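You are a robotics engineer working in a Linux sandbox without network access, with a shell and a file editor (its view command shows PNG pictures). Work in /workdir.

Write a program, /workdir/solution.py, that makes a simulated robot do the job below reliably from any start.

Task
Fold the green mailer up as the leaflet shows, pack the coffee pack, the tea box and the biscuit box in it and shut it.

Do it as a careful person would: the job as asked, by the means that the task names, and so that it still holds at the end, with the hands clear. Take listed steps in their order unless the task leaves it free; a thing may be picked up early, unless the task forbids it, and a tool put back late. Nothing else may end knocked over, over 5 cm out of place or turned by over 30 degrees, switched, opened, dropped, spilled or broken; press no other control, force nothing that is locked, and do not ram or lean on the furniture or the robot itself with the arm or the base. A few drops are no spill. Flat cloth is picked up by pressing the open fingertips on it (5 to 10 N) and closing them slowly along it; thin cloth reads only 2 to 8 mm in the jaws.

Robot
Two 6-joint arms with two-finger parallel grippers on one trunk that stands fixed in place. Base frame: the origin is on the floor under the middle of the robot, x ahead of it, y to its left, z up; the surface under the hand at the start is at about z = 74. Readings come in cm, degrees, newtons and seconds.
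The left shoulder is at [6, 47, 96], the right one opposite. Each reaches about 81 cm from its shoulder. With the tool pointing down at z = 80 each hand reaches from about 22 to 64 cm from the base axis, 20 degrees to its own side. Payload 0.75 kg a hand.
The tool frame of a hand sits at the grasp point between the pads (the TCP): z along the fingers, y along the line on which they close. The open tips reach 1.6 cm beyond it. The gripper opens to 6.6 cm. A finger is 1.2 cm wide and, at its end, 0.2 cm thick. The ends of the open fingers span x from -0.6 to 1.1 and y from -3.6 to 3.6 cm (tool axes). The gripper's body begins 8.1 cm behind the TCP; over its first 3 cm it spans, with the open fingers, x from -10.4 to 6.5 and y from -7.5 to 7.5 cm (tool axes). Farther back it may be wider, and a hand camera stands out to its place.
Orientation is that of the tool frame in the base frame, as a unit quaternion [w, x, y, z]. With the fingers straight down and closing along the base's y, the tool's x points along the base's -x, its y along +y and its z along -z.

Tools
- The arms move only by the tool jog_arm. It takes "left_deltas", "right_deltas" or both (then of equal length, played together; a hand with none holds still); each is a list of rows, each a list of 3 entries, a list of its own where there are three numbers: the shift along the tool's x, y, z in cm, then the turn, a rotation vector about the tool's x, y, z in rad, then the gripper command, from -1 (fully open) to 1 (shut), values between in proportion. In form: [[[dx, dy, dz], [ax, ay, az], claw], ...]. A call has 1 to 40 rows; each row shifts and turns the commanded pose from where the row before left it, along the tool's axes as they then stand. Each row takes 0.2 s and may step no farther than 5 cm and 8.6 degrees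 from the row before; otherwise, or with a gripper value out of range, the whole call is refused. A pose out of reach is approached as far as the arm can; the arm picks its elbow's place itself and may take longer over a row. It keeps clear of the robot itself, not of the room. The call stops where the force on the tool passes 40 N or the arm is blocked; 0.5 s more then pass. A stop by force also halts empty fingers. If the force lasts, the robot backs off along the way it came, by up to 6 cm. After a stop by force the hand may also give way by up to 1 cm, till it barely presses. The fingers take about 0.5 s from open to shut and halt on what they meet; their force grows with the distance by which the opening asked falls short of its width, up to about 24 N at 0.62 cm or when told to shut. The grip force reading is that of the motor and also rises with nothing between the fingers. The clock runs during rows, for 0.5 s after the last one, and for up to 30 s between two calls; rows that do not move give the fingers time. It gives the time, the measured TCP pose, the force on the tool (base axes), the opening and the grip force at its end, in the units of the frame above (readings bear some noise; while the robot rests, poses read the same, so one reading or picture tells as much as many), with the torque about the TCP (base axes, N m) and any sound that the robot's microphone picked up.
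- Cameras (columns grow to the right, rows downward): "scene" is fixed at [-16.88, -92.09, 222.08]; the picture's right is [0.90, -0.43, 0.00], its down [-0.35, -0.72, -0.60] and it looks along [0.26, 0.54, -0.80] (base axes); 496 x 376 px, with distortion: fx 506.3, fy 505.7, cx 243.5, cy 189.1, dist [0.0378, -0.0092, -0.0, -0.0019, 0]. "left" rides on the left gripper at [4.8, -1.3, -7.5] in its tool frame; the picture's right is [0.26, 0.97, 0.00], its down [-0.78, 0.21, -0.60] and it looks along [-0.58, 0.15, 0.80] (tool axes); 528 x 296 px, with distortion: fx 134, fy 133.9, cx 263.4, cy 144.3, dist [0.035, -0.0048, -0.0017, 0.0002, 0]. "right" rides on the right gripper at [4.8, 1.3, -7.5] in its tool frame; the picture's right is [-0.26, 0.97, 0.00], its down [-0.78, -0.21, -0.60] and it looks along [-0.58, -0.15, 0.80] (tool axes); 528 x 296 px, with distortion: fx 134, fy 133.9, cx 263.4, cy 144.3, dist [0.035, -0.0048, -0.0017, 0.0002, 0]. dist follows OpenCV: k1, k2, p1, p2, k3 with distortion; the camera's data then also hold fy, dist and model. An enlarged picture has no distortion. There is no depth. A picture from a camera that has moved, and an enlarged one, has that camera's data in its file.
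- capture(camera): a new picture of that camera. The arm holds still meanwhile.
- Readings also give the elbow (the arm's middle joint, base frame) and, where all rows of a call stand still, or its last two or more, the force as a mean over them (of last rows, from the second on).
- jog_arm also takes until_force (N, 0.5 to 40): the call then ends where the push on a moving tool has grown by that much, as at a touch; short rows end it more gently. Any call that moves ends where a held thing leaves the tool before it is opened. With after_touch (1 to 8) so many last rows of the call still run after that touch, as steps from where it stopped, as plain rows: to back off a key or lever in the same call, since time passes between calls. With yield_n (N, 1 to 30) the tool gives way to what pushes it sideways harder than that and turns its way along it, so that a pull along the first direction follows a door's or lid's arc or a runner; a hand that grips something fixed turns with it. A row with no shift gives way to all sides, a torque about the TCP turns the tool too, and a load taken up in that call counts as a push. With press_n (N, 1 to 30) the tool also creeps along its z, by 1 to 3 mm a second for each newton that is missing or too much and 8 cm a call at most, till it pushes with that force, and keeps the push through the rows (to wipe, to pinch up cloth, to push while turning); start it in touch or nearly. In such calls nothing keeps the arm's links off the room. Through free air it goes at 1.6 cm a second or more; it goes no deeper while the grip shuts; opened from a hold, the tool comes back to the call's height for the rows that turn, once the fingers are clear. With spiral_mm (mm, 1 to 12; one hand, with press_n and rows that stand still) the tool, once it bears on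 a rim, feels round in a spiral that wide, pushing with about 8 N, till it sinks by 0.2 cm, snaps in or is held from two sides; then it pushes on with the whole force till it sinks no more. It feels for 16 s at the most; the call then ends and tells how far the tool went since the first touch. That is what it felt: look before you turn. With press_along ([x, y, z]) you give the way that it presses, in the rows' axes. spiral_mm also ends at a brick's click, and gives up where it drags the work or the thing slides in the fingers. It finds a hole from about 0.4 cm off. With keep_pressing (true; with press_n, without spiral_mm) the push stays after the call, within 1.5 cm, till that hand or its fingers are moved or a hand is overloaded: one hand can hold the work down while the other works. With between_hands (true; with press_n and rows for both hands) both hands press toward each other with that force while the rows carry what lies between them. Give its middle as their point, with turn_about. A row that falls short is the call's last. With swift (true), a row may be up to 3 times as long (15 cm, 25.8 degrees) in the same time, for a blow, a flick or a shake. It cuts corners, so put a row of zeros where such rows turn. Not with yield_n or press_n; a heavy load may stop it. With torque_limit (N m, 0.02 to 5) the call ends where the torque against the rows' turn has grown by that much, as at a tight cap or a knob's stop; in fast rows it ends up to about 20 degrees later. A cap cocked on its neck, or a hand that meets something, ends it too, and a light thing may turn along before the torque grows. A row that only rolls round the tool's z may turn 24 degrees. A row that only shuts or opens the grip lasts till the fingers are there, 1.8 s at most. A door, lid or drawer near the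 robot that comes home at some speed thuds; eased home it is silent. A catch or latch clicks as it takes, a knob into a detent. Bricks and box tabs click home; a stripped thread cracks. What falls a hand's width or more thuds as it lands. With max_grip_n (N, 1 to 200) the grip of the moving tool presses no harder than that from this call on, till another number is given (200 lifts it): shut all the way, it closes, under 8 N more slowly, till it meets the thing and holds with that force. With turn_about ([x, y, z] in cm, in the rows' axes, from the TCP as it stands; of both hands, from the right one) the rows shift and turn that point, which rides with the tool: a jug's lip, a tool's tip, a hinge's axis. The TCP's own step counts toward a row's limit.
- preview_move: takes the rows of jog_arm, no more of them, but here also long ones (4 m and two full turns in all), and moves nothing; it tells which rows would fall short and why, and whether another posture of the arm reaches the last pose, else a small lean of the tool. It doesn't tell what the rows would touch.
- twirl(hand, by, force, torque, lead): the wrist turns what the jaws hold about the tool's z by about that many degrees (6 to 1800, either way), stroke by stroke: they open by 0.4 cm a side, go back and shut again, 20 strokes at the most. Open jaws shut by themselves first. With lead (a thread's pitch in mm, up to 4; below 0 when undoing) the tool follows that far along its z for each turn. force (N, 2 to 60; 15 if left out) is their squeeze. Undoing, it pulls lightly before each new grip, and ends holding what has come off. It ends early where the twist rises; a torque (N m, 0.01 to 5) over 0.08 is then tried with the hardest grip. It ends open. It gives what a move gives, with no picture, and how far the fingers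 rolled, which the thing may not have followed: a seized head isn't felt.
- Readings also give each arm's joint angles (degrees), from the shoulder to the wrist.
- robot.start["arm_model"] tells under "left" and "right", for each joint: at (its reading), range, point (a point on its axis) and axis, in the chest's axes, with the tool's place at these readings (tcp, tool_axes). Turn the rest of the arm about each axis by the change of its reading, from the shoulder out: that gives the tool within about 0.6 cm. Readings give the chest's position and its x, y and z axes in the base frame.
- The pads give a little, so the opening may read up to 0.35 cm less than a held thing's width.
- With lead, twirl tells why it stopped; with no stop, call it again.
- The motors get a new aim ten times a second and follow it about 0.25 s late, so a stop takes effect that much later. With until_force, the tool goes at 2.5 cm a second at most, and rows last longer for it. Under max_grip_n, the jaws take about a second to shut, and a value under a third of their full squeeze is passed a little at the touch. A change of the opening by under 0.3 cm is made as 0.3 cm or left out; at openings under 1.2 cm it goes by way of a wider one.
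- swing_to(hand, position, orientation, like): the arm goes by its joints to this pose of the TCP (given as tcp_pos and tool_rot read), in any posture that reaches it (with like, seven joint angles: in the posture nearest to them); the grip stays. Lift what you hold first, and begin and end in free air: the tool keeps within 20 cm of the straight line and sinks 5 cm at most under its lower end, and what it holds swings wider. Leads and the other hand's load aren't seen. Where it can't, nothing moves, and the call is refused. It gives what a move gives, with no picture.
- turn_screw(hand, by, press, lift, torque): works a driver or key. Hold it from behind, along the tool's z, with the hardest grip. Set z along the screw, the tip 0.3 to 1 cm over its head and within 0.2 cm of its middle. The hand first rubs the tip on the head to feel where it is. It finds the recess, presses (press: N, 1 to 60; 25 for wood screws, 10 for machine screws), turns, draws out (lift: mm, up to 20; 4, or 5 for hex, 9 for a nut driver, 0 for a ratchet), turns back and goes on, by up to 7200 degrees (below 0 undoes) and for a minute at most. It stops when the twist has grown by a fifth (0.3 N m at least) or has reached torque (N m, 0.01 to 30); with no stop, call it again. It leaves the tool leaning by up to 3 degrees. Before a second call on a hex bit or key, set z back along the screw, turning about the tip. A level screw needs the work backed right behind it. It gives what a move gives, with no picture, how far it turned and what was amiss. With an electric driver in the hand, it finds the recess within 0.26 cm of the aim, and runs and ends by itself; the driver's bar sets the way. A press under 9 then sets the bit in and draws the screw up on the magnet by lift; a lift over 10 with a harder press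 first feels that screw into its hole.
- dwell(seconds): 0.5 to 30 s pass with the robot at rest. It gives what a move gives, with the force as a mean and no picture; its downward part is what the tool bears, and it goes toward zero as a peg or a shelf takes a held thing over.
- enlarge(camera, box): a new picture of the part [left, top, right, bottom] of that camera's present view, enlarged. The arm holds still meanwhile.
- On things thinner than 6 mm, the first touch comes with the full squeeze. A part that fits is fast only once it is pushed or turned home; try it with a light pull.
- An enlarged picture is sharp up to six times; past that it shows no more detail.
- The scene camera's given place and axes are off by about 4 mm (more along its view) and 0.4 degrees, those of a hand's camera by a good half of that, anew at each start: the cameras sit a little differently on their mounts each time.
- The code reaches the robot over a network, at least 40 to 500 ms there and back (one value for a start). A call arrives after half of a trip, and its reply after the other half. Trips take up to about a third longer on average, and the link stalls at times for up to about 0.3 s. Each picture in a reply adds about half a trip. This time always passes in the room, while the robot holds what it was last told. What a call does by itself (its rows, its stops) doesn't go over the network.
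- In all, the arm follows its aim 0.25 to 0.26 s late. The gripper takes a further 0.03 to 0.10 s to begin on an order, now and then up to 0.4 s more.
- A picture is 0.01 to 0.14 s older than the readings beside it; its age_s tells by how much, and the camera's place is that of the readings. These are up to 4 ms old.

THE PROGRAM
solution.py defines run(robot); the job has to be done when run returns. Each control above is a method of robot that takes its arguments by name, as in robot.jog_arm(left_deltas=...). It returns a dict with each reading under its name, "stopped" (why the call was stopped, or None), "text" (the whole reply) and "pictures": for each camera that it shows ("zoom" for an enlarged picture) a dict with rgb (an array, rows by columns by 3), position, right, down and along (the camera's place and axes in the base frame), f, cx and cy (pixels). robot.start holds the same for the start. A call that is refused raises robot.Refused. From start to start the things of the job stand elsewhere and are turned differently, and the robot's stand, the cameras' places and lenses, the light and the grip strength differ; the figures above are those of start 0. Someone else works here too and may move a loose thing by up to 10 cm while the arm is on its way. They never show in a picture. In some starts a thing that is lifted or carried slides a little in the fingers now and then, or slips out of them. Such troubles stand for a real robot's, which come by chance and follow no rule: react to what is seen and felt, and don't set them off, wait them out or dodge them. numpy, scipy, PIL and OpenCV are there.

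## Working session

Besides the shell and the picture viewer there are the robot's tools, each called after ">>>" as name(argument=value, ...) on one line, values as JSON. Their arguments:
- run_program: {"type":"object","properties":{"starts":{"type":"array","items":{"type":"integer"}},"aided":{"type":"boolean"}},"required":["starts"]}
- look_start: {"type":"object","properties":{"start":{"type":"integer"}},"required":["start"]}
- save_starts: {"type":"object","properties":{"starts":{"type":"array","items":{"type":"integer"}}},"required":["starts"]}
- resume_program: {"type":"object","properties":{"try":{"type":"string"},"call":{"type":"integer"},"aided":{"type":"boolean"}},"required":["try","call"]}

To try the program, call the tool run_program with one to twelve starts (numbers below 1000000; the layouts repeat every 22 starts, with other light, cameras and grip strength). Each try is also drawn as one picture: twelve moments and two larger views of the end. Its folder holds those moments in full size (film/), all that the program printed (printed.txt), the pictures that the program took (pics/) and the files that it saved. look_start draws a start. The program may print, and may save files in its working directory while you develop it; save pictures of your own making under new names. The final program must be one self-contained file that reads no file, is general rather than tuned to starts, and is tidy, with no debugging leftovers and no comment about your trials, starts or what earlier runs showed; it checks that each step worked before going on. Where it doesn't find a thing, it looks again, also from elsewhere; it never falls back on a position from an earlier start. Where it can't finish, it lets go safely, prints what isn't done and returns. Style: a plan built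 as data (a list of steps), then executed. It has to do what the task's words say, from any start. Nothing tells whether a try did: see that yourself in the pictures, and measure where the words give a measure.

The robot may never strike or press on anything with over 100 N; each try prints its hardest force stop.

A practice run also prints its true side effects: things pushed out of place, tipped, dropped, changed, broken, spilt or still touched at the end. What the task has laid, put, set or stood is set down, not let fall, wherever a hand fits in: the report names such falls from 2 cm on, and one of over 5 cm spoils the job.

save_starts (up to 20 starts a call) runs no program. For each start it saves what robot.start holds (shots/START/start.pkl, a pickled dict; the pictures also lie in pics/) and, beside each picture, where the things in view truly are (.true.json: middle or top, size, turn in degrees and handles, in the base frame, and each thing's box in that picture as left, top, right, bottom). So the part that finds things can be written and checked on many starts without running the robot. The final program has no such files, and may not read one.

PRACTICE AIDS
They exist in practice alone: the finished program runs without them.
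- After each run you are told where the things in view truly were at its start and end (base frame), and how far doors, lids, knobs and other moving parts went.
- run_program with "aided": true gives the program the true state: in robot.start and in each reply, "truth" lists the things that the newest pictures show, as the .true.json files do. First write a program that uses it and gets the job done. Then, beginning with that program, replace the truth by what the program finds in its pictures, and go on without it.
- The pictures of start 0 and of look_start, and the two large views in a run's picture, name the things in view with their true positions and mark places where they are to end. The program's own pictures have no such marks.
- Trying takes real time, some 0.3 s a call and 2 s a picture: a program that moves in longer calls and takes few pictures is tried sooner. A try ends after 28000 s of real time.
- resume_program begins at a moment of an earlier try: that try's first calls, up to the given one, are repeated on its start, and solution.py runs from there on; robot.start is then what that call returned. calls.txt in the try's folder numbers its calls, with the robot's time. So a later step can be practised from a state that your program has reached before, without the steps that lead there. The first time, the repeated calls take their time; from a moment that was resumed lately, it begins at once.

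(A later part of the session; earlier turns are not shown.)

>>> run_program(starts=[10], aided=true)

```text
start 10: the program ran to its end; ended at 9 s after 13 calls; force stops 0; side effects: none; picture: runs/002_start10/film.png
truly, at the start (base frame, cm): green mailer middle [29.0, -3.1, 74.1], turned -58.0 degrees; coffee pack middle [51.9, 28.5, 75.6], turned -131.0 degrees; green mailer inside top [29.3, -2.9, 74.3], turned -58.0 degrees; tea box middle [31.9, 34.9, 75.5], turned 66.0 degrees; biscuit box middle [34.1, -31.9, 75.3], turned 34.0 degrees; green mailer left lid wing middle [38.7, 16.5, 74.1], turned to 0.0 degrees (shut 90.0, open 0.0); green mailer left back ear middle [30.1, 12.6, 74.1], turned to 0.0 degrees (shut 90.0, open 0.0); green mailer lid middle [44.7, 6.6, 74.1], turned to -0.0 degrees (shut 90.0, open 0.0); green mailer back wall middle [36.9, 1.8, 74.1], turned to -0.0 degrees (shut 90.0, open 0.0); green mailer tuck flap middle [52.2, 11.2, 74.1], turned to -0.0 degrees (shut 90.0, open 0.0); green mailer right outer wall middle [36.1, -14.6, 74.1], turned to 0.0 degrees (shut 90.0, open 0.0); green mailer right wall top middle [37.9, -17.6, 74.1], turned to 0.0 degrees (shut 90.0, open 0.0); green mailer right front ear middle [27.9, -18.8, 74.1], turned to -0.0 degrees (shut 90.0, open 0.0); green mailer left outer wall middle [21.9, 8.4, 74.1], turned to 0.0 degrees (shut 90.0, open 0.0); green mailer right inner wall middle [39.7, -20.5, 74.1], turned to 0.0 degrees (shut 90.0, open 0.0); green mailer right back ear middle [43.5, -9.1, 74.1], turned to 0.0 degrees (shut 90.0, open 0.0)
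truly, at the end (base frame, cm): green mailer middle [29.0, -3.1, 74.1], turned -58.0 degrees; coffee pack middle [51.9, 28.5, 75.6], turned -131.0 degrees; green mailer inside top [29.3, -2.9, 74.3], turned -58.0 degrees; tea box middle [31.9, 34.9, 75.5], turned 66.0 degrees; biscuit box middle [34.1, -31.9, 75.3], turned 34.0 degrees; green mailer right front ear middle [27.9, -18.8, 74.1], turned to -0.0 degrees (shut 90.0, open 0.0); green mailer right inner wall middle [39.7, -20.5, 74.1], turned to 0.0 degrees (shut 90.0, open 0.0); green mailer right wall top middle [37.9, -17.6, 74.1], turned to 0.0 degrees (shut 90.0, open 0.0); green mailer left inner wall middle [18.3, 14.3, 74.1], turned to 0.0 degrees (shut 90.0, open 0.0); green mailer left lid wing middle [38.7, 16.5, 74.1], turned to 0.0 degrees (shut 90.0, open 0.0)
truly, parts that move: green mailer left lid wing turns from 90 (shut) to 0 (open) degrees: 0 at the start, 0 to 0 on the way, 0 at the end; green mailer left back ear turns from 90 (shut) to 0 (open) degrees: 0 at the start, 0 to 0 on the way, 0 at the end; green mailer lid turns from 90 (shut) to 0 (open) degrees: -0 at the start, -0 to -0 on the way, -0 at the end; green mailer back wall turns from 90 (shut) to 0 (open) degrees: -0 at the start, -0 to -0 on the way, -0 at the end; green mailer tuck flap turns from 90 (shut) to 0 (open) degrees: -0 at the start, -0 to -0 on the way, -0 at the end; green mailer right outer wall turns from 90 (shut) to 0 (open) degrees: 0 at the start, 0 to 0 on the way, 0 at the end; green mailer right wall top turns from 90 (shut) to 0 (open) degrees: 0 at the start, 0 to 0 on the way, 0 at the end; green mailer right front ear turns from 90 (shut) to 0 (open) degrees: -0 at the start, -0 to -0 on the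 way, -0 at the end
 'f': 738.4, 'cx': 310.0, 'cy': 148.5, 'age_s': 0.111, 'rgb': (375, 496, 3)}
3.75 times; it has an f, cx and cy of its own {'position': array([ 21.88,   5.11, 177.01]), 'right': array([-0.4979, -0.8672,  0.    ]), 'down': array([-0.8545,  0.4905, -0.171 ]), 'along': array([ 0.1483, -0.0851, -0.9853]), 'f': 1474.2, 'cx': 577.9, 'cy': 296.6, 'age_s': 0.116, 'rgb': (375, 496, 3)}
3.75 times; it has an f, cx and cy of its own {'position': array([ 21.88,   5.11, 177.01]), 'right': array([-0.4979, -0.8672,  0.    ]), 'down': array([-0.8545,  0.4905, -0.171 ]), 'along': array([ 0.1483, -0.0851, -0.9853]), 'f': 1473.1, 'cx': 204.7, 'cy': 296.7, 'age_s': 0.107, 'rgb': (375, 496, 3)}
3.76 times; it has an f, cx and cy of its own {'position': array([ 21.88,   5.11, 177.01]), 'right': array([-0.4979, -0.8672,  0.    ]), 'down': array([-0.8545,  0.4905, -0.171 ]), 'along': array([ 0.1483, -0.0851, -0.9853]), 'f': 1475.4, 'cx': 466.6, 'cy': -40.9, 'age_s': 0.121, 'rgb': (375, 496, 3)}
3.75 times; it has an f, cx and cy of its own {'position': array([ 21.88,   5.11, 177.01]), 'right': array([-0.4979, -0.8672,  0.    ]), 'down': array([-0.8545,  0.4905, -0.171 ]), 'along': array([ 0.1483, -0.0851, -0.9853]), 'f': 1474.2, 'cx': 167.1, 'cy': 34.0, 'age_s': 0.113, 'rgb': (375, 496, 3)}
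4.71 times; it has an f, cx and cy of its own {'position': array([ 21.88,   5.11, 177.01]), 'right': array([-0.4979, -0.8672,  0.    ]), 'down': array([-0.8545,  0.4905, -0.171 ]), 'along': array([ 0.1483, -0.0851, -0.9853]), 'f': 1851.0, 'cx': 916.2, 'cy': 744.2, 'age_s': 0.127, 'rgb': (375, 496, 3)}
4.72 times; it has an f, cx and cy of its own {'position': array([ 21.88,   5.11, 177.01]), 'right': array([-0.4979, -0.8672,  0.    ]), 'down': array([-0.8545,  0.4905, -0.171 ]), 'along': array([ 0.1483, -0.0851, -0.9853]), 'f': 1854.8, 'cx': 545.3, 'cy': 840.6, 'age_s': 0.098, 'rgb': (375, 496, 3)}
4.70 times; it has an f, cx and cy of its own {'position': array([ 21.88,   5.11, 177.01]), 'right': array([-0.4979, -0.8672,  0.    ]), 'down': array([-0.8545,  0.4905, -0.171 ]), 'along': array([ 0.1483, -0.0851, -0.9853]), 'f': 1847.3, 'cx': 916.2, 'cy': 510.8, 'age_s': 0.103, 'rgb': (375, 496, 3)}
4.71 times; it has an f, cx and cy of its own {'position': array([ 21.88,   5.11, 177.01]), 'right': array([-0.4979, -0.8672,  0.    ]), 'down': array([-0.8545,  0.4905, -0.171 ]), 'along': array([ 0.1483, -0.0851, -0.9853]), 'f': 1849.2, 'cx': 451.5, 'cy': 652.6, 'age_s': 0.107, 'rgb': (375, 496, 3)}
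```

```bash
cd /workdir; ls -R runs | head -80; cut -c1-600 runs/002_start10/printed.txt | head -80; cat runs/002_start10/calls.txt | cut -c1-200
```

```text
runs:
002_start10

runs/002_start10:
calls.txt
film
film.png
pics
printed.txt
solution.py

runs/002_start10/film:
00_0s.png
01_0s.png
02_6s.png
03_6s.png
04_6s.png
05_6s.png
06_6s.png
07_6s.png
08_6s.png
09_6s.png
10_9s.png
11_9s.png

runs/002_start10/pics:
000_left.json
000_left.png
000_right.json
000_right.png
000_scene.json
000_scene.png
004_scene.json
004_scene.png
005_zoom.json
005_zoom.png
006_zoom.json
006_zoom.png
007_zoom.json
007_zoom.png
008_zoom.json
008_zoom.png
009_zoom.json
009_zoom.png
010_zoom.json
010_zoom.png
011_zoom.json
011_zoom.png
012_zoom.json
012_zoom.png
013_zoom.json
013_zoom.png
014_zoom.json
014_zoom.png
['Refused', 'start']
[{'name': 'green mailer', 'centre': [29.0, -3.1, 74.1], 'size': [20.6, 12.3, 0.3], 'yaw': -58.0, 'tilt': 0, 'foot_top_z': [74.0, 74.3]}, {'name': 'coffee pack', 'centre': [51.9, 28.5, 75.6], 'size': [5.2, 8.8, 3.2], 'yaw': -131.0, 'tilt': 0, 'foot_top_z': [74.0, 77.2]}, {'name': 'green mailer inside', 'top': [29.3, -2.9, 74.3], 'size': [16.2, 9.6], 'yaw': -58.0}, {'name': 'tea box', 'centre': [31.9, 34.9, 75.5], 'size': [5.0, 8.5, 3.0], 'yaw': 66.0, 'tilt': 0, 'foot_top_z': [74.0, 77.0]}, {'name': 'biscuit box', 'centre': [34.1, -31.9, 75.3], 'size': [4.8, 9.0, 2.6], 'yaw': 34.0, 'tilt': 0, 'f
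time: 2.7
left_tcp_pos: [25.22, 41.94, 108.06]
left_tool_rot: [0.002, 0.0, 1.0, -0.002]
left_ft_force: [4.8, -1.7, 2.7]
left_torque: [-0.02, -0.15, -0.02]
left_grip_width: 6.59
left_gripper_force: 0.1
left_joint angles: [14.6, -30.4, 0.0, 114.4, 0.2, 95.8, 14.5]
left_elbow: [-3.7, 49.51, 124.9]
right_tcp_pos: [33.26, -12.04, 103.08]
right_tool_rot: [-0.004, -0.001, 1.0, -0.004]
right_ft_force: [-1.3, -1.5, -1.0]
right_torque: [0.1, -0.05, 0.02]
right_grip_width: 6.59
right_gripper_force: 0.1
right_joint angles: [52.0, 17.2, 0.0, 72.5, 0.1, 91.0, 51.9]
right_elbow: [15.01, -35.5, 122.91]
left joints allow a turn about the tool's z of: [180.0, -160.0]
chest position: [-0.0, 0.01, 96.0]
chest axes: [[1.0, 0.0, 0.0], [0.0, 1.0, 0.0], [0.0, 0.0, 1.0]]
[]
time: 5.6
left_tcp_pos: [25.13, 42.02, 108.01]
left_tool_rot: [0.0, 0.001, 1.0, -0.004]
left_ft_force: [3.7, -1.4, 0.8]
left_torque: [0.01, -0.15, 0.03]
left_grip_width: 6.59
left_gripper_force: 0.0
left_joint angles: [14.0, -30.5, 0.0, 114.6, 0.5, 95.8, 13.9]
left_elbow: [-3.79, 49.41, 124.9]
right_tcp_pos: [25.29, -41.85, 107.94]
right_tool_rot: [-0.002, -0.002, 1.0, 0.004]
right_ft_force: [6.5, 2.4, 2.7]
right_torque: [0.0, -0.15, 0.0]
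right_grip_width: 6.59
right_gripper_force: 0.1
right_joint angles: [14.4, -30.0, 0.0, 114.3, 0.6, 95.8, 14.2]
right_elbow: [-3.49, -49.37, 125.0]
right joints allow a turn about the tool's z of: [160.0, -180.0]
chest position: [-0.0, 0.01, 96.0]
chest axes: [[1.0, 0.0, 0.0], [0.0, 1.0, 0.0], [0.0, 0.0, 1.0]]
[]
taken
[{'name': 'green mailer', 'centre': [29.0, -3.1, 74.1], 'size': [20.6, 12.3, 0.3], 'yaw': -58.0, 'tilt': 0, 'foot_top_z': [74.0, 74.3]}, {'name': 'coffee pack', 'centre': [51.9, 28.5, 75.6], 'size': [5.2, 8.8, 3.2], 'yaw': -131.0, 'tilt': 0, 'foot_top_z': [74.0, 77.2]}, {'name': 'green mailer inside', 'top': [29.3, -2.9, 74.3], 'size': [16.2, 9.6], 'yaw': -58.0}, {'name': 'tea box', 'centre': [31.9, 34.9, 75.5], 'size': [5.0, 8.5, 3.0], 'yaw': 66.0, 'tilt': 0, 'foot_top_z': [74.0, 77.0]}, {'name': 'biscuit box', 'centre': [34.1, -31.9, 75.3], 'size': [4.8, 9.0, 2.6], 'yaw': 34.0, 'tilt': 0, 'f
1.93 times; it has an f, cx and cy of its own {'position': array([ 21.88,   5.11, 177.01]), 'right': array([-0.4979, -0.8672,  0.    ]), 'down': array([-0.8545,  0.4905, -0.171 ]), 'along': array([ 0.1483, -0.0851, -0.9853]), 'f': 758.3, 'cx': 425.4, 'cy': 366.3, 'age_s': 0.107, 'rgb': (375, 496, 3)}
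1.88 times; it has an f, cx and cy of its own {'position': array([ 21.88,   5.11, 177.01]), 'right': array([-0.4979, -0.8672,  0.    ]), 'down': array([-0.8545,  0.4905, -0.171 ]), 'along': array([ 0.1483, -0.0851, -0.9853]), 'f': 738.4, 'cx': 310.0, 'cy': 148.5, 'age_s': 0.111, 'rgb': (375, 496, 3)}
3.75 times; it has an f, cx and cy of its own {'position': array([ 21.88,   5.11, 177.01]), 'right': array([-0.4979, -0.8672,  0.    ]), 'down': array([-0.8545,  0.4905, -0.171 ]), 'along': array([ 0.1483, -0.0851, -0.9853]), 'f': 1474.2, 'cx': 577.9, 'cy': 296.6, 'age_s': 0.116, 'rgb': (375, 496, 3)}
3.75 times; it has an f, cx and cy of its own {'position': array([ 21.88,   5.11, 177.01]), 'right': array([-0.4979, -0.8672,  0.    ]), 'down': array([-0.8545,  0.4905, -0.171 ]), 'along': array([ 0.1483, -0.0851, -0.9853]), 'f': 1473.1, 'cx': 204.7, 'cy': 296.7, 'age_s': 0.107, 'rgb': (375, 496, 3)}
3.76 times; it has an f, cx and cy of its own {'position': array([ 21.88,   5.11, 177.01]), 'right': array([-0.4979, -0.8672,  0.    ]), 'down': array([-0.8545,  0.4905, -0.171 ]), 'along': array([ 0.1483, -0.0851, -0.9853]), 'f': 1475.4, 'cx': 466.6, 'cy': -40.9, 'age_s': 0.121, 'rgb': (375, 496, 3)}
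3.75 times; it has an f, cx and cy of its own {'position': array([ 21.88,   5.11, 177.01]), 'right': array([-0.4979, -0.8672,  0.    ]), 'down': array([-0.8545,  0.4905, -0.171 ]), 'along': array([ 0.1483, -0.0851, -0.9853]), 'f': 1474.2, 'cx': 167.1, 'cy': 34.0, 'age_s': 0.113, 'rgb': (375, 496, 3)}
4.71 times; it has an f, cx and cy of its own {'position': array([ 21.88,   5.11, 177.01]), 'right': array([-0.4979, -0.8672,  0.    ]), 'down': array([-0.8545,  0.4905, -0.171 ]), 'along': array([ 0.1483, -0.0851, -0.9853]), 'f': 1851.0, 'cx': 916.2, 'cy': 744.2, 'age_s': 0.127, 'rgb': (375, 496, 3)}
4.72 times; it has an f, cx and cy of its own {'position': array([ 21.88,   5.11, 177.01]), 'right': array([-0.4979, -0.8672,  0.    ]), 'down': array([-0.8545,  0.4905, -0.171 ]), 'along': array([ 0.1483, -0.0851, -0.9853]), 'f': 1854.8, 'cx': 545.3, 'cy': 840.6, 'age_s': 0.098, 'rgb': (375, 496, 3)}
4.70 times; it has an f, cx and cy of its own {'position': array([ 21.88,   5.11, 177.01]), 'right': array([-0.4979, -0.8672,  0.    ]), 'down': array([-0.8545,  0.4905, -0.171 ]), 'along': array([ 0.1483, -0.0851, -0.9853]), 'f': 1847.3, 'cx': 916.2, 'cy': 510.8, 'age_s': 0.103, 'rgb': (375, 496, 3)}
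4.71 times; it has an f, cx and cy of its own {'position': array([ 21.88,   5.11, 177.01]), 'right': array([-0.4979, -0.8672,  0.    ]), 'down': array([-0.8545,  0.4905, -0.171 ]), 'along': array([ 0.1483, -0.0851, -0.9853]), 'f': 1849.2, 'cx': 451.5, 'cy': 652.6, 'age_s': 0.107, 'rgb': (375, 496, 3)}
1 2.7 s jog_arm
2 5.6 s jog_arm
3 5.8 s capture
4 6.1 s enlarge
5 6.3 s enlarge
6 6.6 s enlarge
7 6.9 s enlarge
8 7.2 s enlarge
9 7.5 s enlarge
10 7.8 s enlarge
11 8.0 s enlarge
12 8.3 s enlarge
13 8.6 s enlarge
```

```bash
cd /workdir; cat > mont.py <<'EOF'
import sys
from PIL import Image, ImageDraw
def mont(files,cols,out,scale=1.0):
    ims=[Image.open(f).convert('RGB') for f in files]
    w=max(i.size[0] for i in ims);h=max(i.size[1] for i in ims)
    w=int(w*scale);h=int(h*scale)
    rows=(len(ims)+cols-1)//cols
    W=Image.new('RGB',(w*cols,h*rows))
    for k,(i,f) in enumerate(zip(ims,files)):
        i=i.resize((int(i.size[0]*scale),int(i.size[1]*scale)),Image.LANCZOS)
        ImageDraw.Draw(i).text((3,3),f.split('/')[-1],fill=(255,255,0))
        W.paste(i,(w*(k%cols),h*(k//cols)))
    W.save(out)
if __name__=='__main__':
    mont(sys.argv[3:],int(sys.argv[1]),'/workdir/v/m.png',float(sys.argv[2]))
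EOF
cd runs/002_start10/pics; python3 /workdir/mont.py 2 1.6 011_zoom.png 012_zoom.png 013_zoom.png 014_zoom.png; cp /workdir/v/m.png /workdir/v/a.png;  python3 /workdir/mont.py 3 1.3 004_scene.png 006_zoom.png 007_zoom.png 008_zoom.png 009_zoom.png 010_zoom.png
```

```text
(no output)
```

View /workdir/v/a.png

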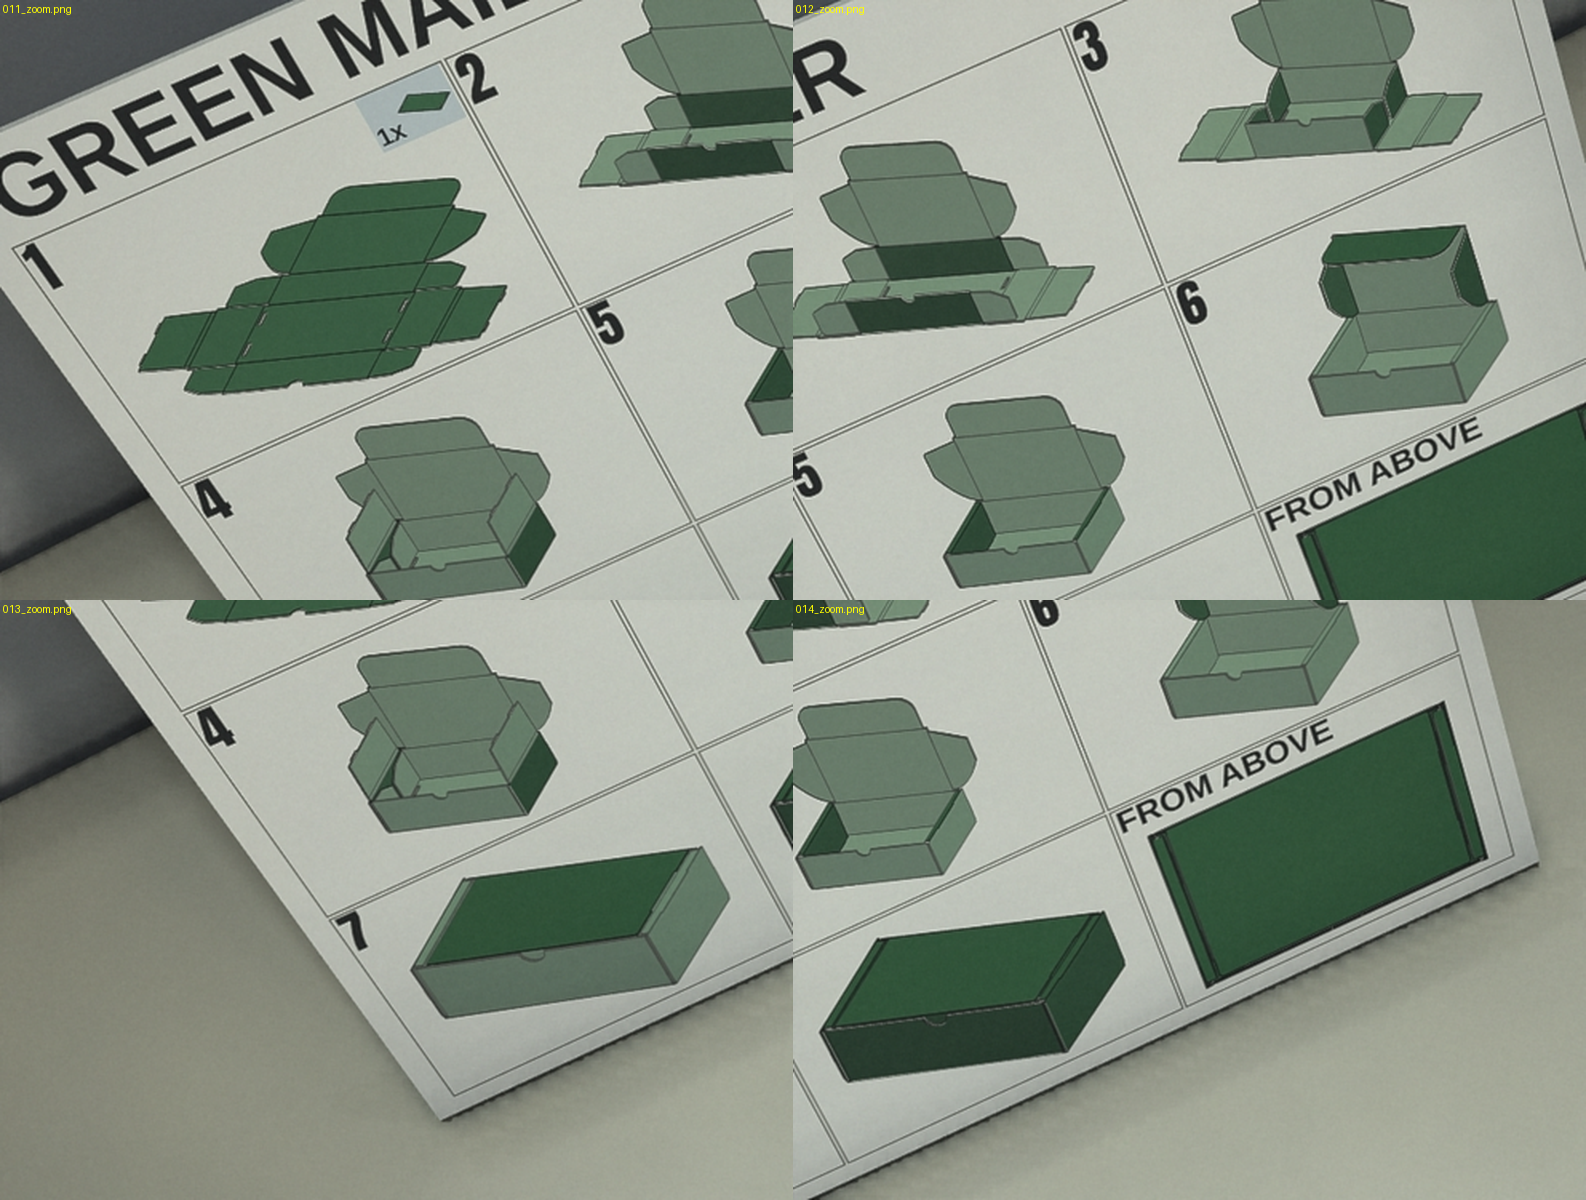

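View /workdir/v/m.png

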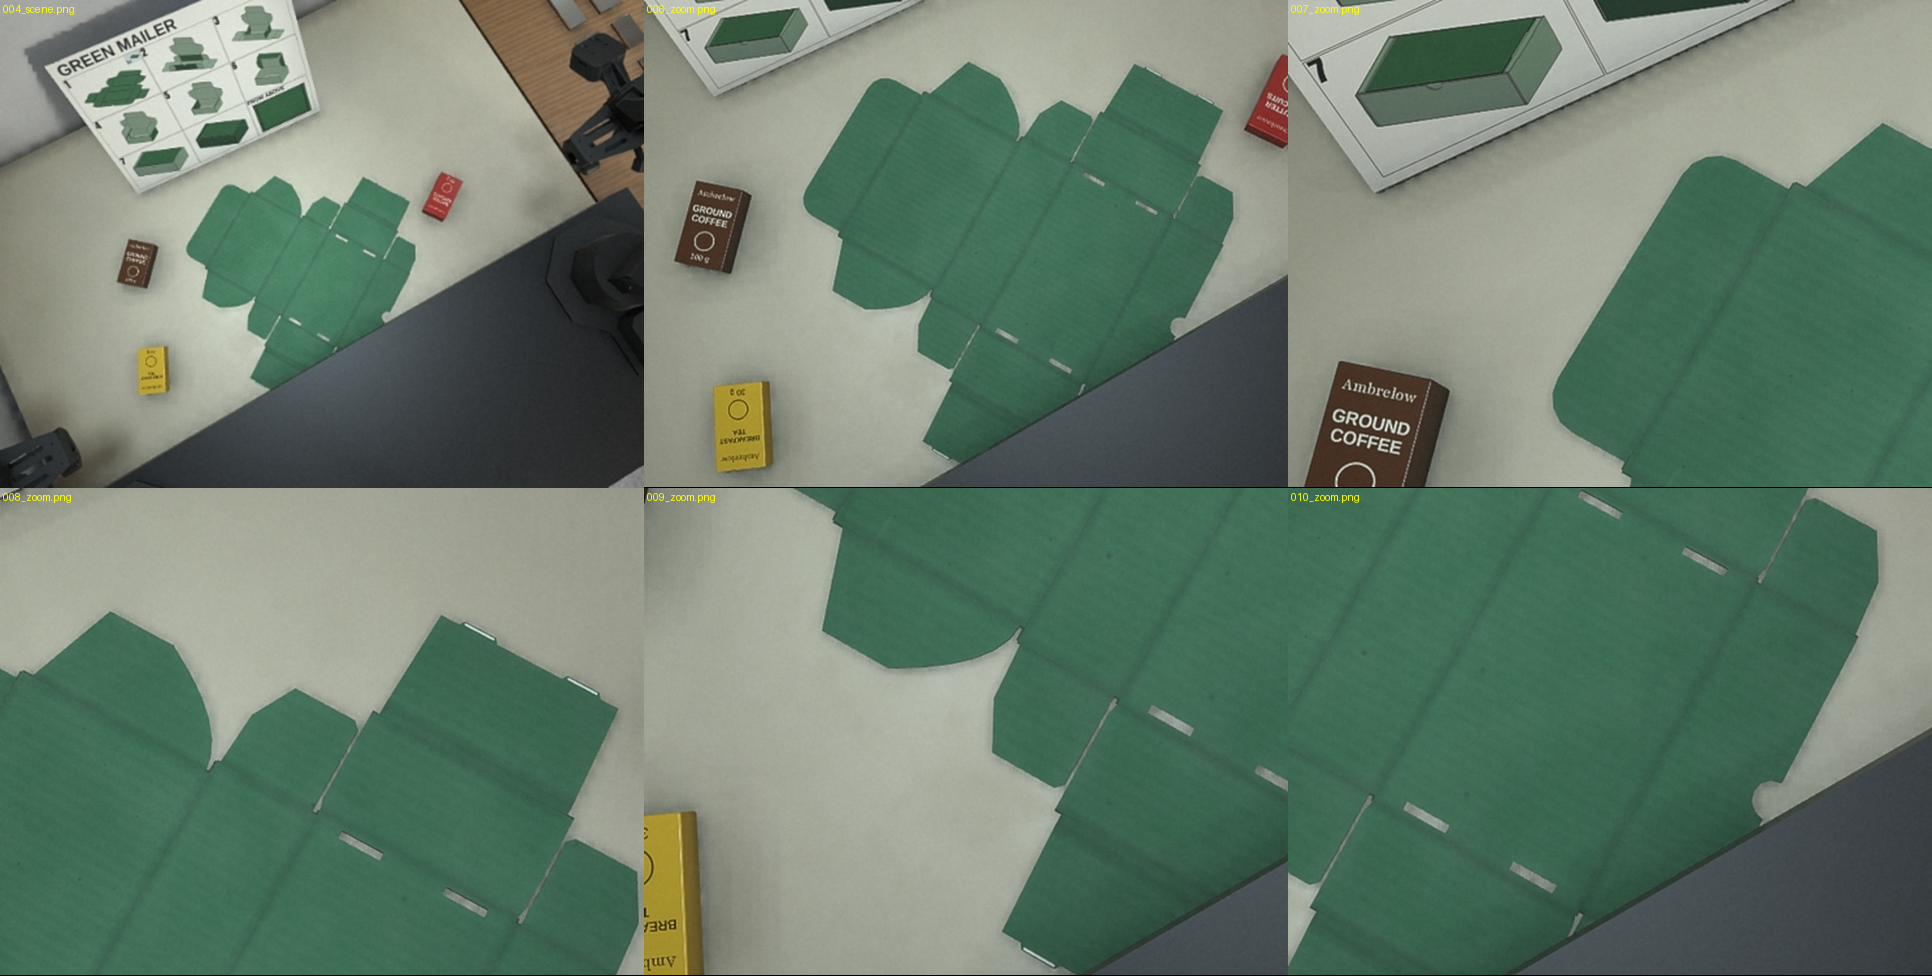

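```bash
cd /workdir; cat > geo0.py <<'EOF'
import json,numpy as np,collections,glob
acc=collections.defaultdict(list)
for i in range(20):
  th={}
  for c in ['scene','left','right']:
    for t in json.load(open(f'shots/{i}/pics/000_{c}.true.json'))['things']: th[t['name']]=t
  m=th['green mailer']; c=np.array(m['centre'])
  # refine yaw
  a=np.radians(m['yaw']+90)
  if 'green mailer tuck flap' in th:
    d=np.array(th['green mailer tuck flap']['handles'][0])-c; a=np.arctan2(d[1],d[0])
  R=np.array([[np.cos(a),-np.sin(a),0],[np.sin(a),np.cos(a),0],[0,0,1]])
  for n,t in th.items():
    if not n.startswith('green mailer '): continue
    for k in ('centre','pivot','top'):
      if k in t: acc[n,k].append(R.T@(np.array(t[k])-c))
    if 'handles' in t: acc[n,'h'].append(R.T@(np.array(t['handles'][0])-c))
    if 'axis' in t: acc[n,'ax'].append(R.T@np.array(t['axis']))
for k in sorted(acc): print(k,len(acc[k]),np.round(np.mean(acc[k],0),2),np.round(np.std(acc[k],0),2))
EOF
python3 geo0.py
cat > rect.py <<'EOF'
import json,numpy as np,cv2
from PIL import Image
def proj(cam,P):
    d=P-np.array(cam['position'])
    x=d@np.array(cam['right']);y=d@np.array(cam['down']);z=d@np.array(cam['along'])
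    x=x/z;y=y/z
    if 'dist' in cam:
        k1,k2,p1,p2,k3=cam['dist'];r2=x*x+y*y;s=1+k1*r2+k2*r2*r2+k3*r2**3
        x,y=x*s+2*p1*x*y+p2*(r2+2*x*x),y*s+p1*(r2+2*y*y)+2*p2*x*y
    return np.stack([cam['f']*x+cam['cx'],cam.get('fy',cam['f'])*y+cam['cy']],-1)
if __name__=='__main__':
    a=np.radians(31.7);c=np.array([29.0,-3.1])
    S=30
    vs=np.arange(26,-26,-1/S);us=np.arange(32,-16,-1/S)
    V,U=np.meshgrid(vs,us)
    P=np.stack([c[0]+U*np.cos(a)-V*np.sin(a),c[1]+U*np.sin(a)+V*np.cos(a),0*U+74.3],-1)
    out=np.zeros(U.shape+(3,),np.uint8)
    for n in ['006','007','008','009','010']:
        f=f'runs/002_start10/pics/{n}_zoom'
        cam=json.load(open(f+'.json'));im=np.array(Image.open(f+'.png').convert('RGB'))
        q=proj(cam,P).astype(np.float32)
        w=cv2.remap(im,q[...,0],q[...,1],cv2.INTER_CUBIC)
        m=(q[...,0]>1)&(q[...,0]<494)&(q[...,1]>1)&(q[...,1]<373)
        out[m]=w[m]
    Image.fromarray(out).save('v/rect_raw.png')
    o=out.copy()
    for v in range(-25,26,5):
        x=int((26-v)*S);cv2.line(o,(x,0),(x,o.shape[0]),(255,255,0),1);cv2.putText(o,str(v),(x+2,15),0,0.5,(255,255,255))
    for u in range(-15,32,5):
        y=int((32-u)*S);cv2.line(o,(0,y),(o.shape[1],y),(255,255,0),1);cv2.putText(o,str(u),(2,y-2),0,0.5,(255,255,255))
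    Image.fromarray(o).save('v/a.png')
EOF
python3 rect.py
```

```text
('green mailer back wall', 'ax') 18 [-0. -1.  0.] [0.01 0.   0.  ]
('green mailer back wall', 'centre') 18 [9.32 0.01 0.  ] [0.03 0.07 0.  ]
('green mailer back wall', 'pivot') 18 [6.15 0.02 0.  ] [0.04 0.06 0.  ]
('green mailer front wall', 'ax') 11 [0. 1. 0.] [0. 0. 0.]
('green mailer front wall', 'centre') 11 [-9.27  0.01  0.  ] [0.05 0.06 0.  ]
('green mailer front wall', 'pivot') 11 [-6.14  0.01  0.  ] [0.04 0.07 0.  ]
('green mailer inside', 'top') 20 [0.4  0.01 0.2 ] [0.02 0.05 0.  ]
('green mailer left back ear', 'ax') 13 [1. 0. 0.] [0.   0.01 0.  ]
('green mailer left back ear', 'centre') 13 [ 9.16 12.77  0.  ] [0.05 0.06 0.  ]
('green mailer left back ear', 'h') 13 [ 8.76 14.97  0.  ] [0.07 0.05 0.  ]
('green mailer left back ear', 'pivot') 13 [ 9.37 10.01  0.  ] [0.06 0.05 0.  ]
('green mailer left front ear', 'ax') 6 [ 1. -0.  0.] [0.   0.01 0.  ]
('green mailer left front ear', 'centre') 6 [-9.15 12.74  0.  ] [0.06 0.04 0.  ]
('green mailer left front ear', 'h') 6 [-8.77 14.96  0.  ] [0.07 0.05 0.  ]
('green mailer left front ear', 'pivot') 6 [-9.35 10.    0.  ] [0.07 0.04 0.  ]
('green mailer left inner wall', 'ax') 16 [ 1. -0.  0.] [0.   0.01 0.  ]
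('green mailer left inner wall', 'centre') 16 [-1.000e-02  2.042e+01  0.000e+00] [0.11 0.04 0.  ]
('green mailer left inner wall', 'h') 16 [-0.   22.74  0.  ] [0.11 0.05 0.  ]
('green mailer left inner wall', 'pivot') 16 [-1.000e-02  1.732e+01  0.000e+00] [0.09 0.06 0.  ]
('green mailer left lid wing', 'ax') 8 [ 1. -0.  0.] [0.   0.01 0.  ]
('green mailer left lid wing', 'centre') 8 [18.54 11.56  0.  ] [0.05 0.08 0.  ]
('green mailer left lid wing', 'h') 8 [19.82 13.81  0.  ] [0.06 0.11 0.  ]
('green mailer left lid wing', 'pivot') 8 [18.28  9.21  0.  ] [0.05 0.1  0.  ]
('green mailer left outer wall', 'ax') 15 [ 1. -0.  0.] [0.   0.01 0.  ]
('green mailer left outer wall', 'centre') 15 [-1.00e-02  1.35e+01  0.00e+00] [0.07 0.06 0.  ]
('green mailer left outer wall', 'pivot') 15 [ 0.   10.33  0.  ] [0.05 0.05 0.  ]
('green mailer left wall top', 'ax') 17 [1. 0. 0.] [0.   0.01 0.  ]
('green mailer left wall top', 'centre') 17 [-0.02 16.98  0.  ] [0.08 0.05 0.  ]
('green mailer left wall top', 'pivot') 17 [-1.000e-02  1.661e+01  0.000e+00] [0.07 0.04 0.  ]
('green mailer lid', 'ax') 13 [-0. -1.  0.] [0. 0. 0.]
('green mailer lid', 'centre') 13 [ 1.845e+01 -1.000e-02  0.000e+00] [0.04 0.08 0.  ]
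('green mailer lid', 'pivot') 13 [ 1.245e+01 -1.000e-02  0.000e+00] [0.02 0.08 0.  ]
('green mailer right back ear', 'ax') 17 [-1.  0.  0.] [0.   0.01 0.  ]
('green mailer right back ear', 'centre') 17 [  9.19 -12.72   0.  ] [0.08 0.06 0.  ]
('green mailer right back ear', 'h') 17 [  8.8  -14.93   0.  ] [0.08 0.04 0.  ]
('green mailer right back ear', 'pivot') 17 [ 9.4  -9.98  0.  ] [0.07 0.06 0.  ]
('green mailer right front ear', 'ax') 15 [-1.  0.  0.] [0. 0. 0.]
('green mailer right front ear', 'centre') 15 [ -9.15 -12.74   0.  ] [0.08 0.05 0.  ]
('green mailer right front ear', 'h') 15 [ -8.77 -14.94   0.  ] [0.08 0.06 0.  ]
('green mailer right front ear', 'pivot') 15 [-9.37 -9.99  0.  ] [0.06 0.07 0.  ]
('green mailer right inner wall', 'ax') 16 [-1. -0.  0.] [0. 0. 0.]
('green mailer right inner wall', 'centre') 16 [  0.03 -20.42   0.  ] [0.08 0.05 0.  ]
('green mailer right inner wall', 'h') 16 [  0.05 -22.75   0.  ] [0.1  0.04 0.  ]
('green mailer right inner wall', 'pivot') 16 [  0.06 -17.32   0.  ] [0.08 0.04 0.  ]
('green mailer right lid wing', 'ax') 10 [-1. -0.  0.] [0. 0. 0.]
('green mailer right lid wing', 'centre') 10 [ 18.57 -11.51   0.  ] [0.05 0.08 0.  ]
('green mailer right lid wing', 'h') 10 [ 19.86 -13.78   0.  ] [0.06 0.08 0.  ]
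('green mailer right lid wing', 'pivot') 10 [18.3  -9.15  0.  ] [0.05 0.07 0.  ]
('green mailer right outer wall', 'ax') 19 [-1. -0.  0.] [0.   0.01 0.  ]
('green mailer right outer wall', 'centre') 19 [  0.02 -13.5    0.  ] [0.07 0.03 0.  ]
('green mailer right outer wall', 'pivot') 19 [ 1.000e-02 -1.033e+01  0.000e+00] [0.06 0.05 0.  ]
('green mailer right wall top', 'ax') 20 [-1.  0.  0.] [0.   0.01 0.  ]
('green mailer right wall top', 'centre') 20 [  0.02 -16.99   0.  ] [0.09 0.04 0.  ]
('green mailer right wall top', 'pivot') 20 [  0.02 -16.63   0.  ] [0.08 0.04 0.  ]
('green mailer tuck flap', 'ax') 5 [-0. -1.  0.] [0. 0. 0.]
('green mailer tuck flap', 'centre') 5 [ 2.723e+01 -2.000e-02  0.000e+00] [0.02 0.03 0.  ]
('green mailer tuck flap', 'h') 5 [29.21  0.    0.  ] [0.03 0.   0.  ]
('green mailer tuck flap', 'pivot') 5 [24.41 -0.    0.  ] [0.02 0.03 0.  ]
```

View /workdir/v/a.png

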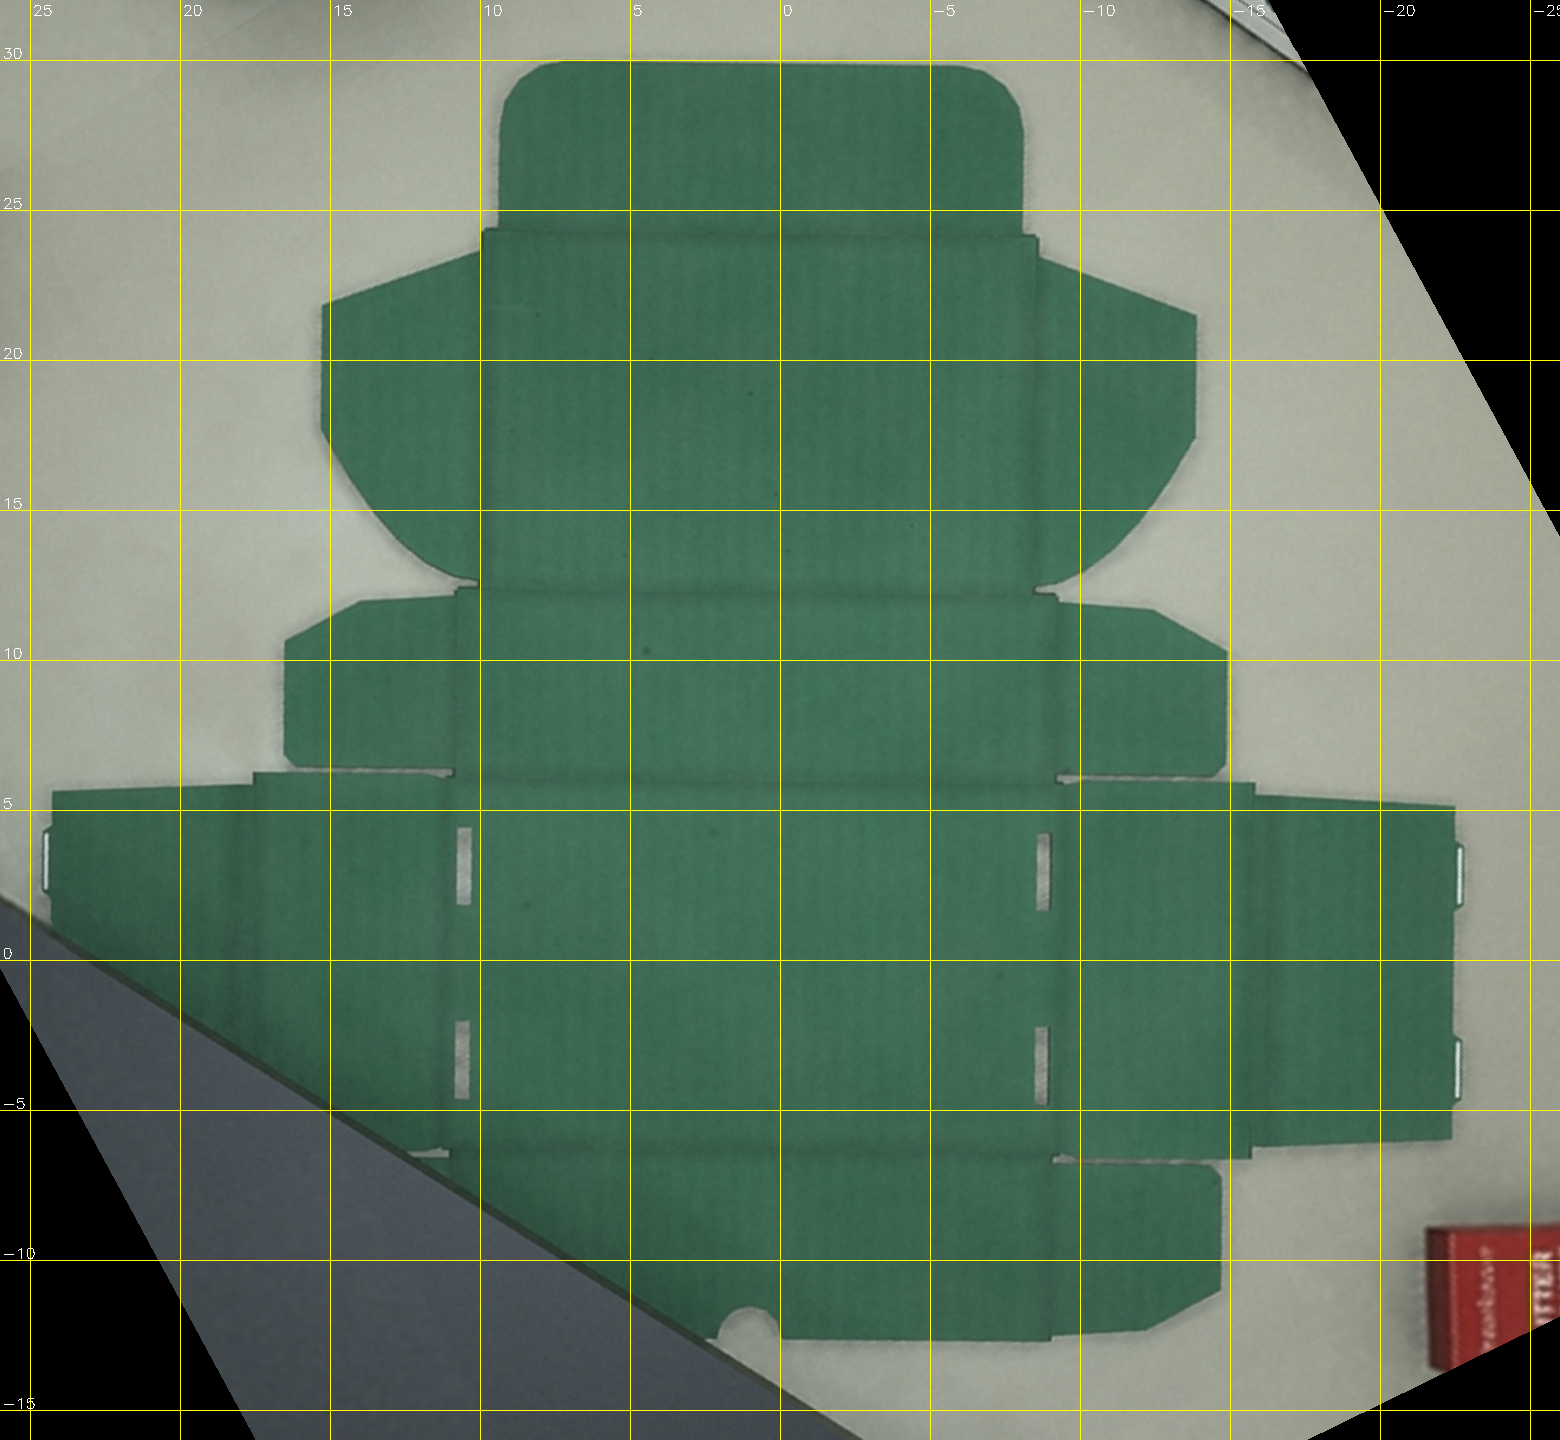

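```bash
cd /workdir; cat > top.py <<'EOF'
import json,numpy as np,cv2,sys
from PIL import Image
from rect import proj
def top(f,z=74,S=4):
    cam=json.load(open(f+'.json'));im=np.array(Image.open(f+'.png').convert('RGB'))
    ys=np.arange(70,-70,-1/S);xs=np.arange(100,-10,-1/S)
    Y,X=np.meshgrid(ys,xs)
    q=proj(cam,np.stack([X,Y,0*X+z],-1)).astype(np.float32)
    o=cv2.remap(im,q[...,0],q[...,1],cv2.INTER_CUBIC)
    for v in range(-60,61,20):
        x=int((70-v)*S);cv2.line(o,(x,0),(x,o.shape[0]),(255,255,0),1);cv2.putText(o,str(v),(x+2,15),0,0.4,(255,255,255))
    for u in range(0,100,10):
        y=int((100-u)*S);cv2.line(o,(0,y),(o.shape[1],y),(255,255,0),1);cv2.putText(o,str(u),(2,y-2),0,0.4,(255,255,255))
    return o
ims=[top(f'shots/{i}/pics/000_scene') for i in map(int,sys.argv[1:])]
W=np.vstack([np.hstack(ims[i:i+3]) for i in range(0,len(ims),3)])
Image.fromarray(W).save('v/a.png')
EOF
python3 top.py 0 1 2 3 5 6 9 10 17
```

```text
(no output)
```

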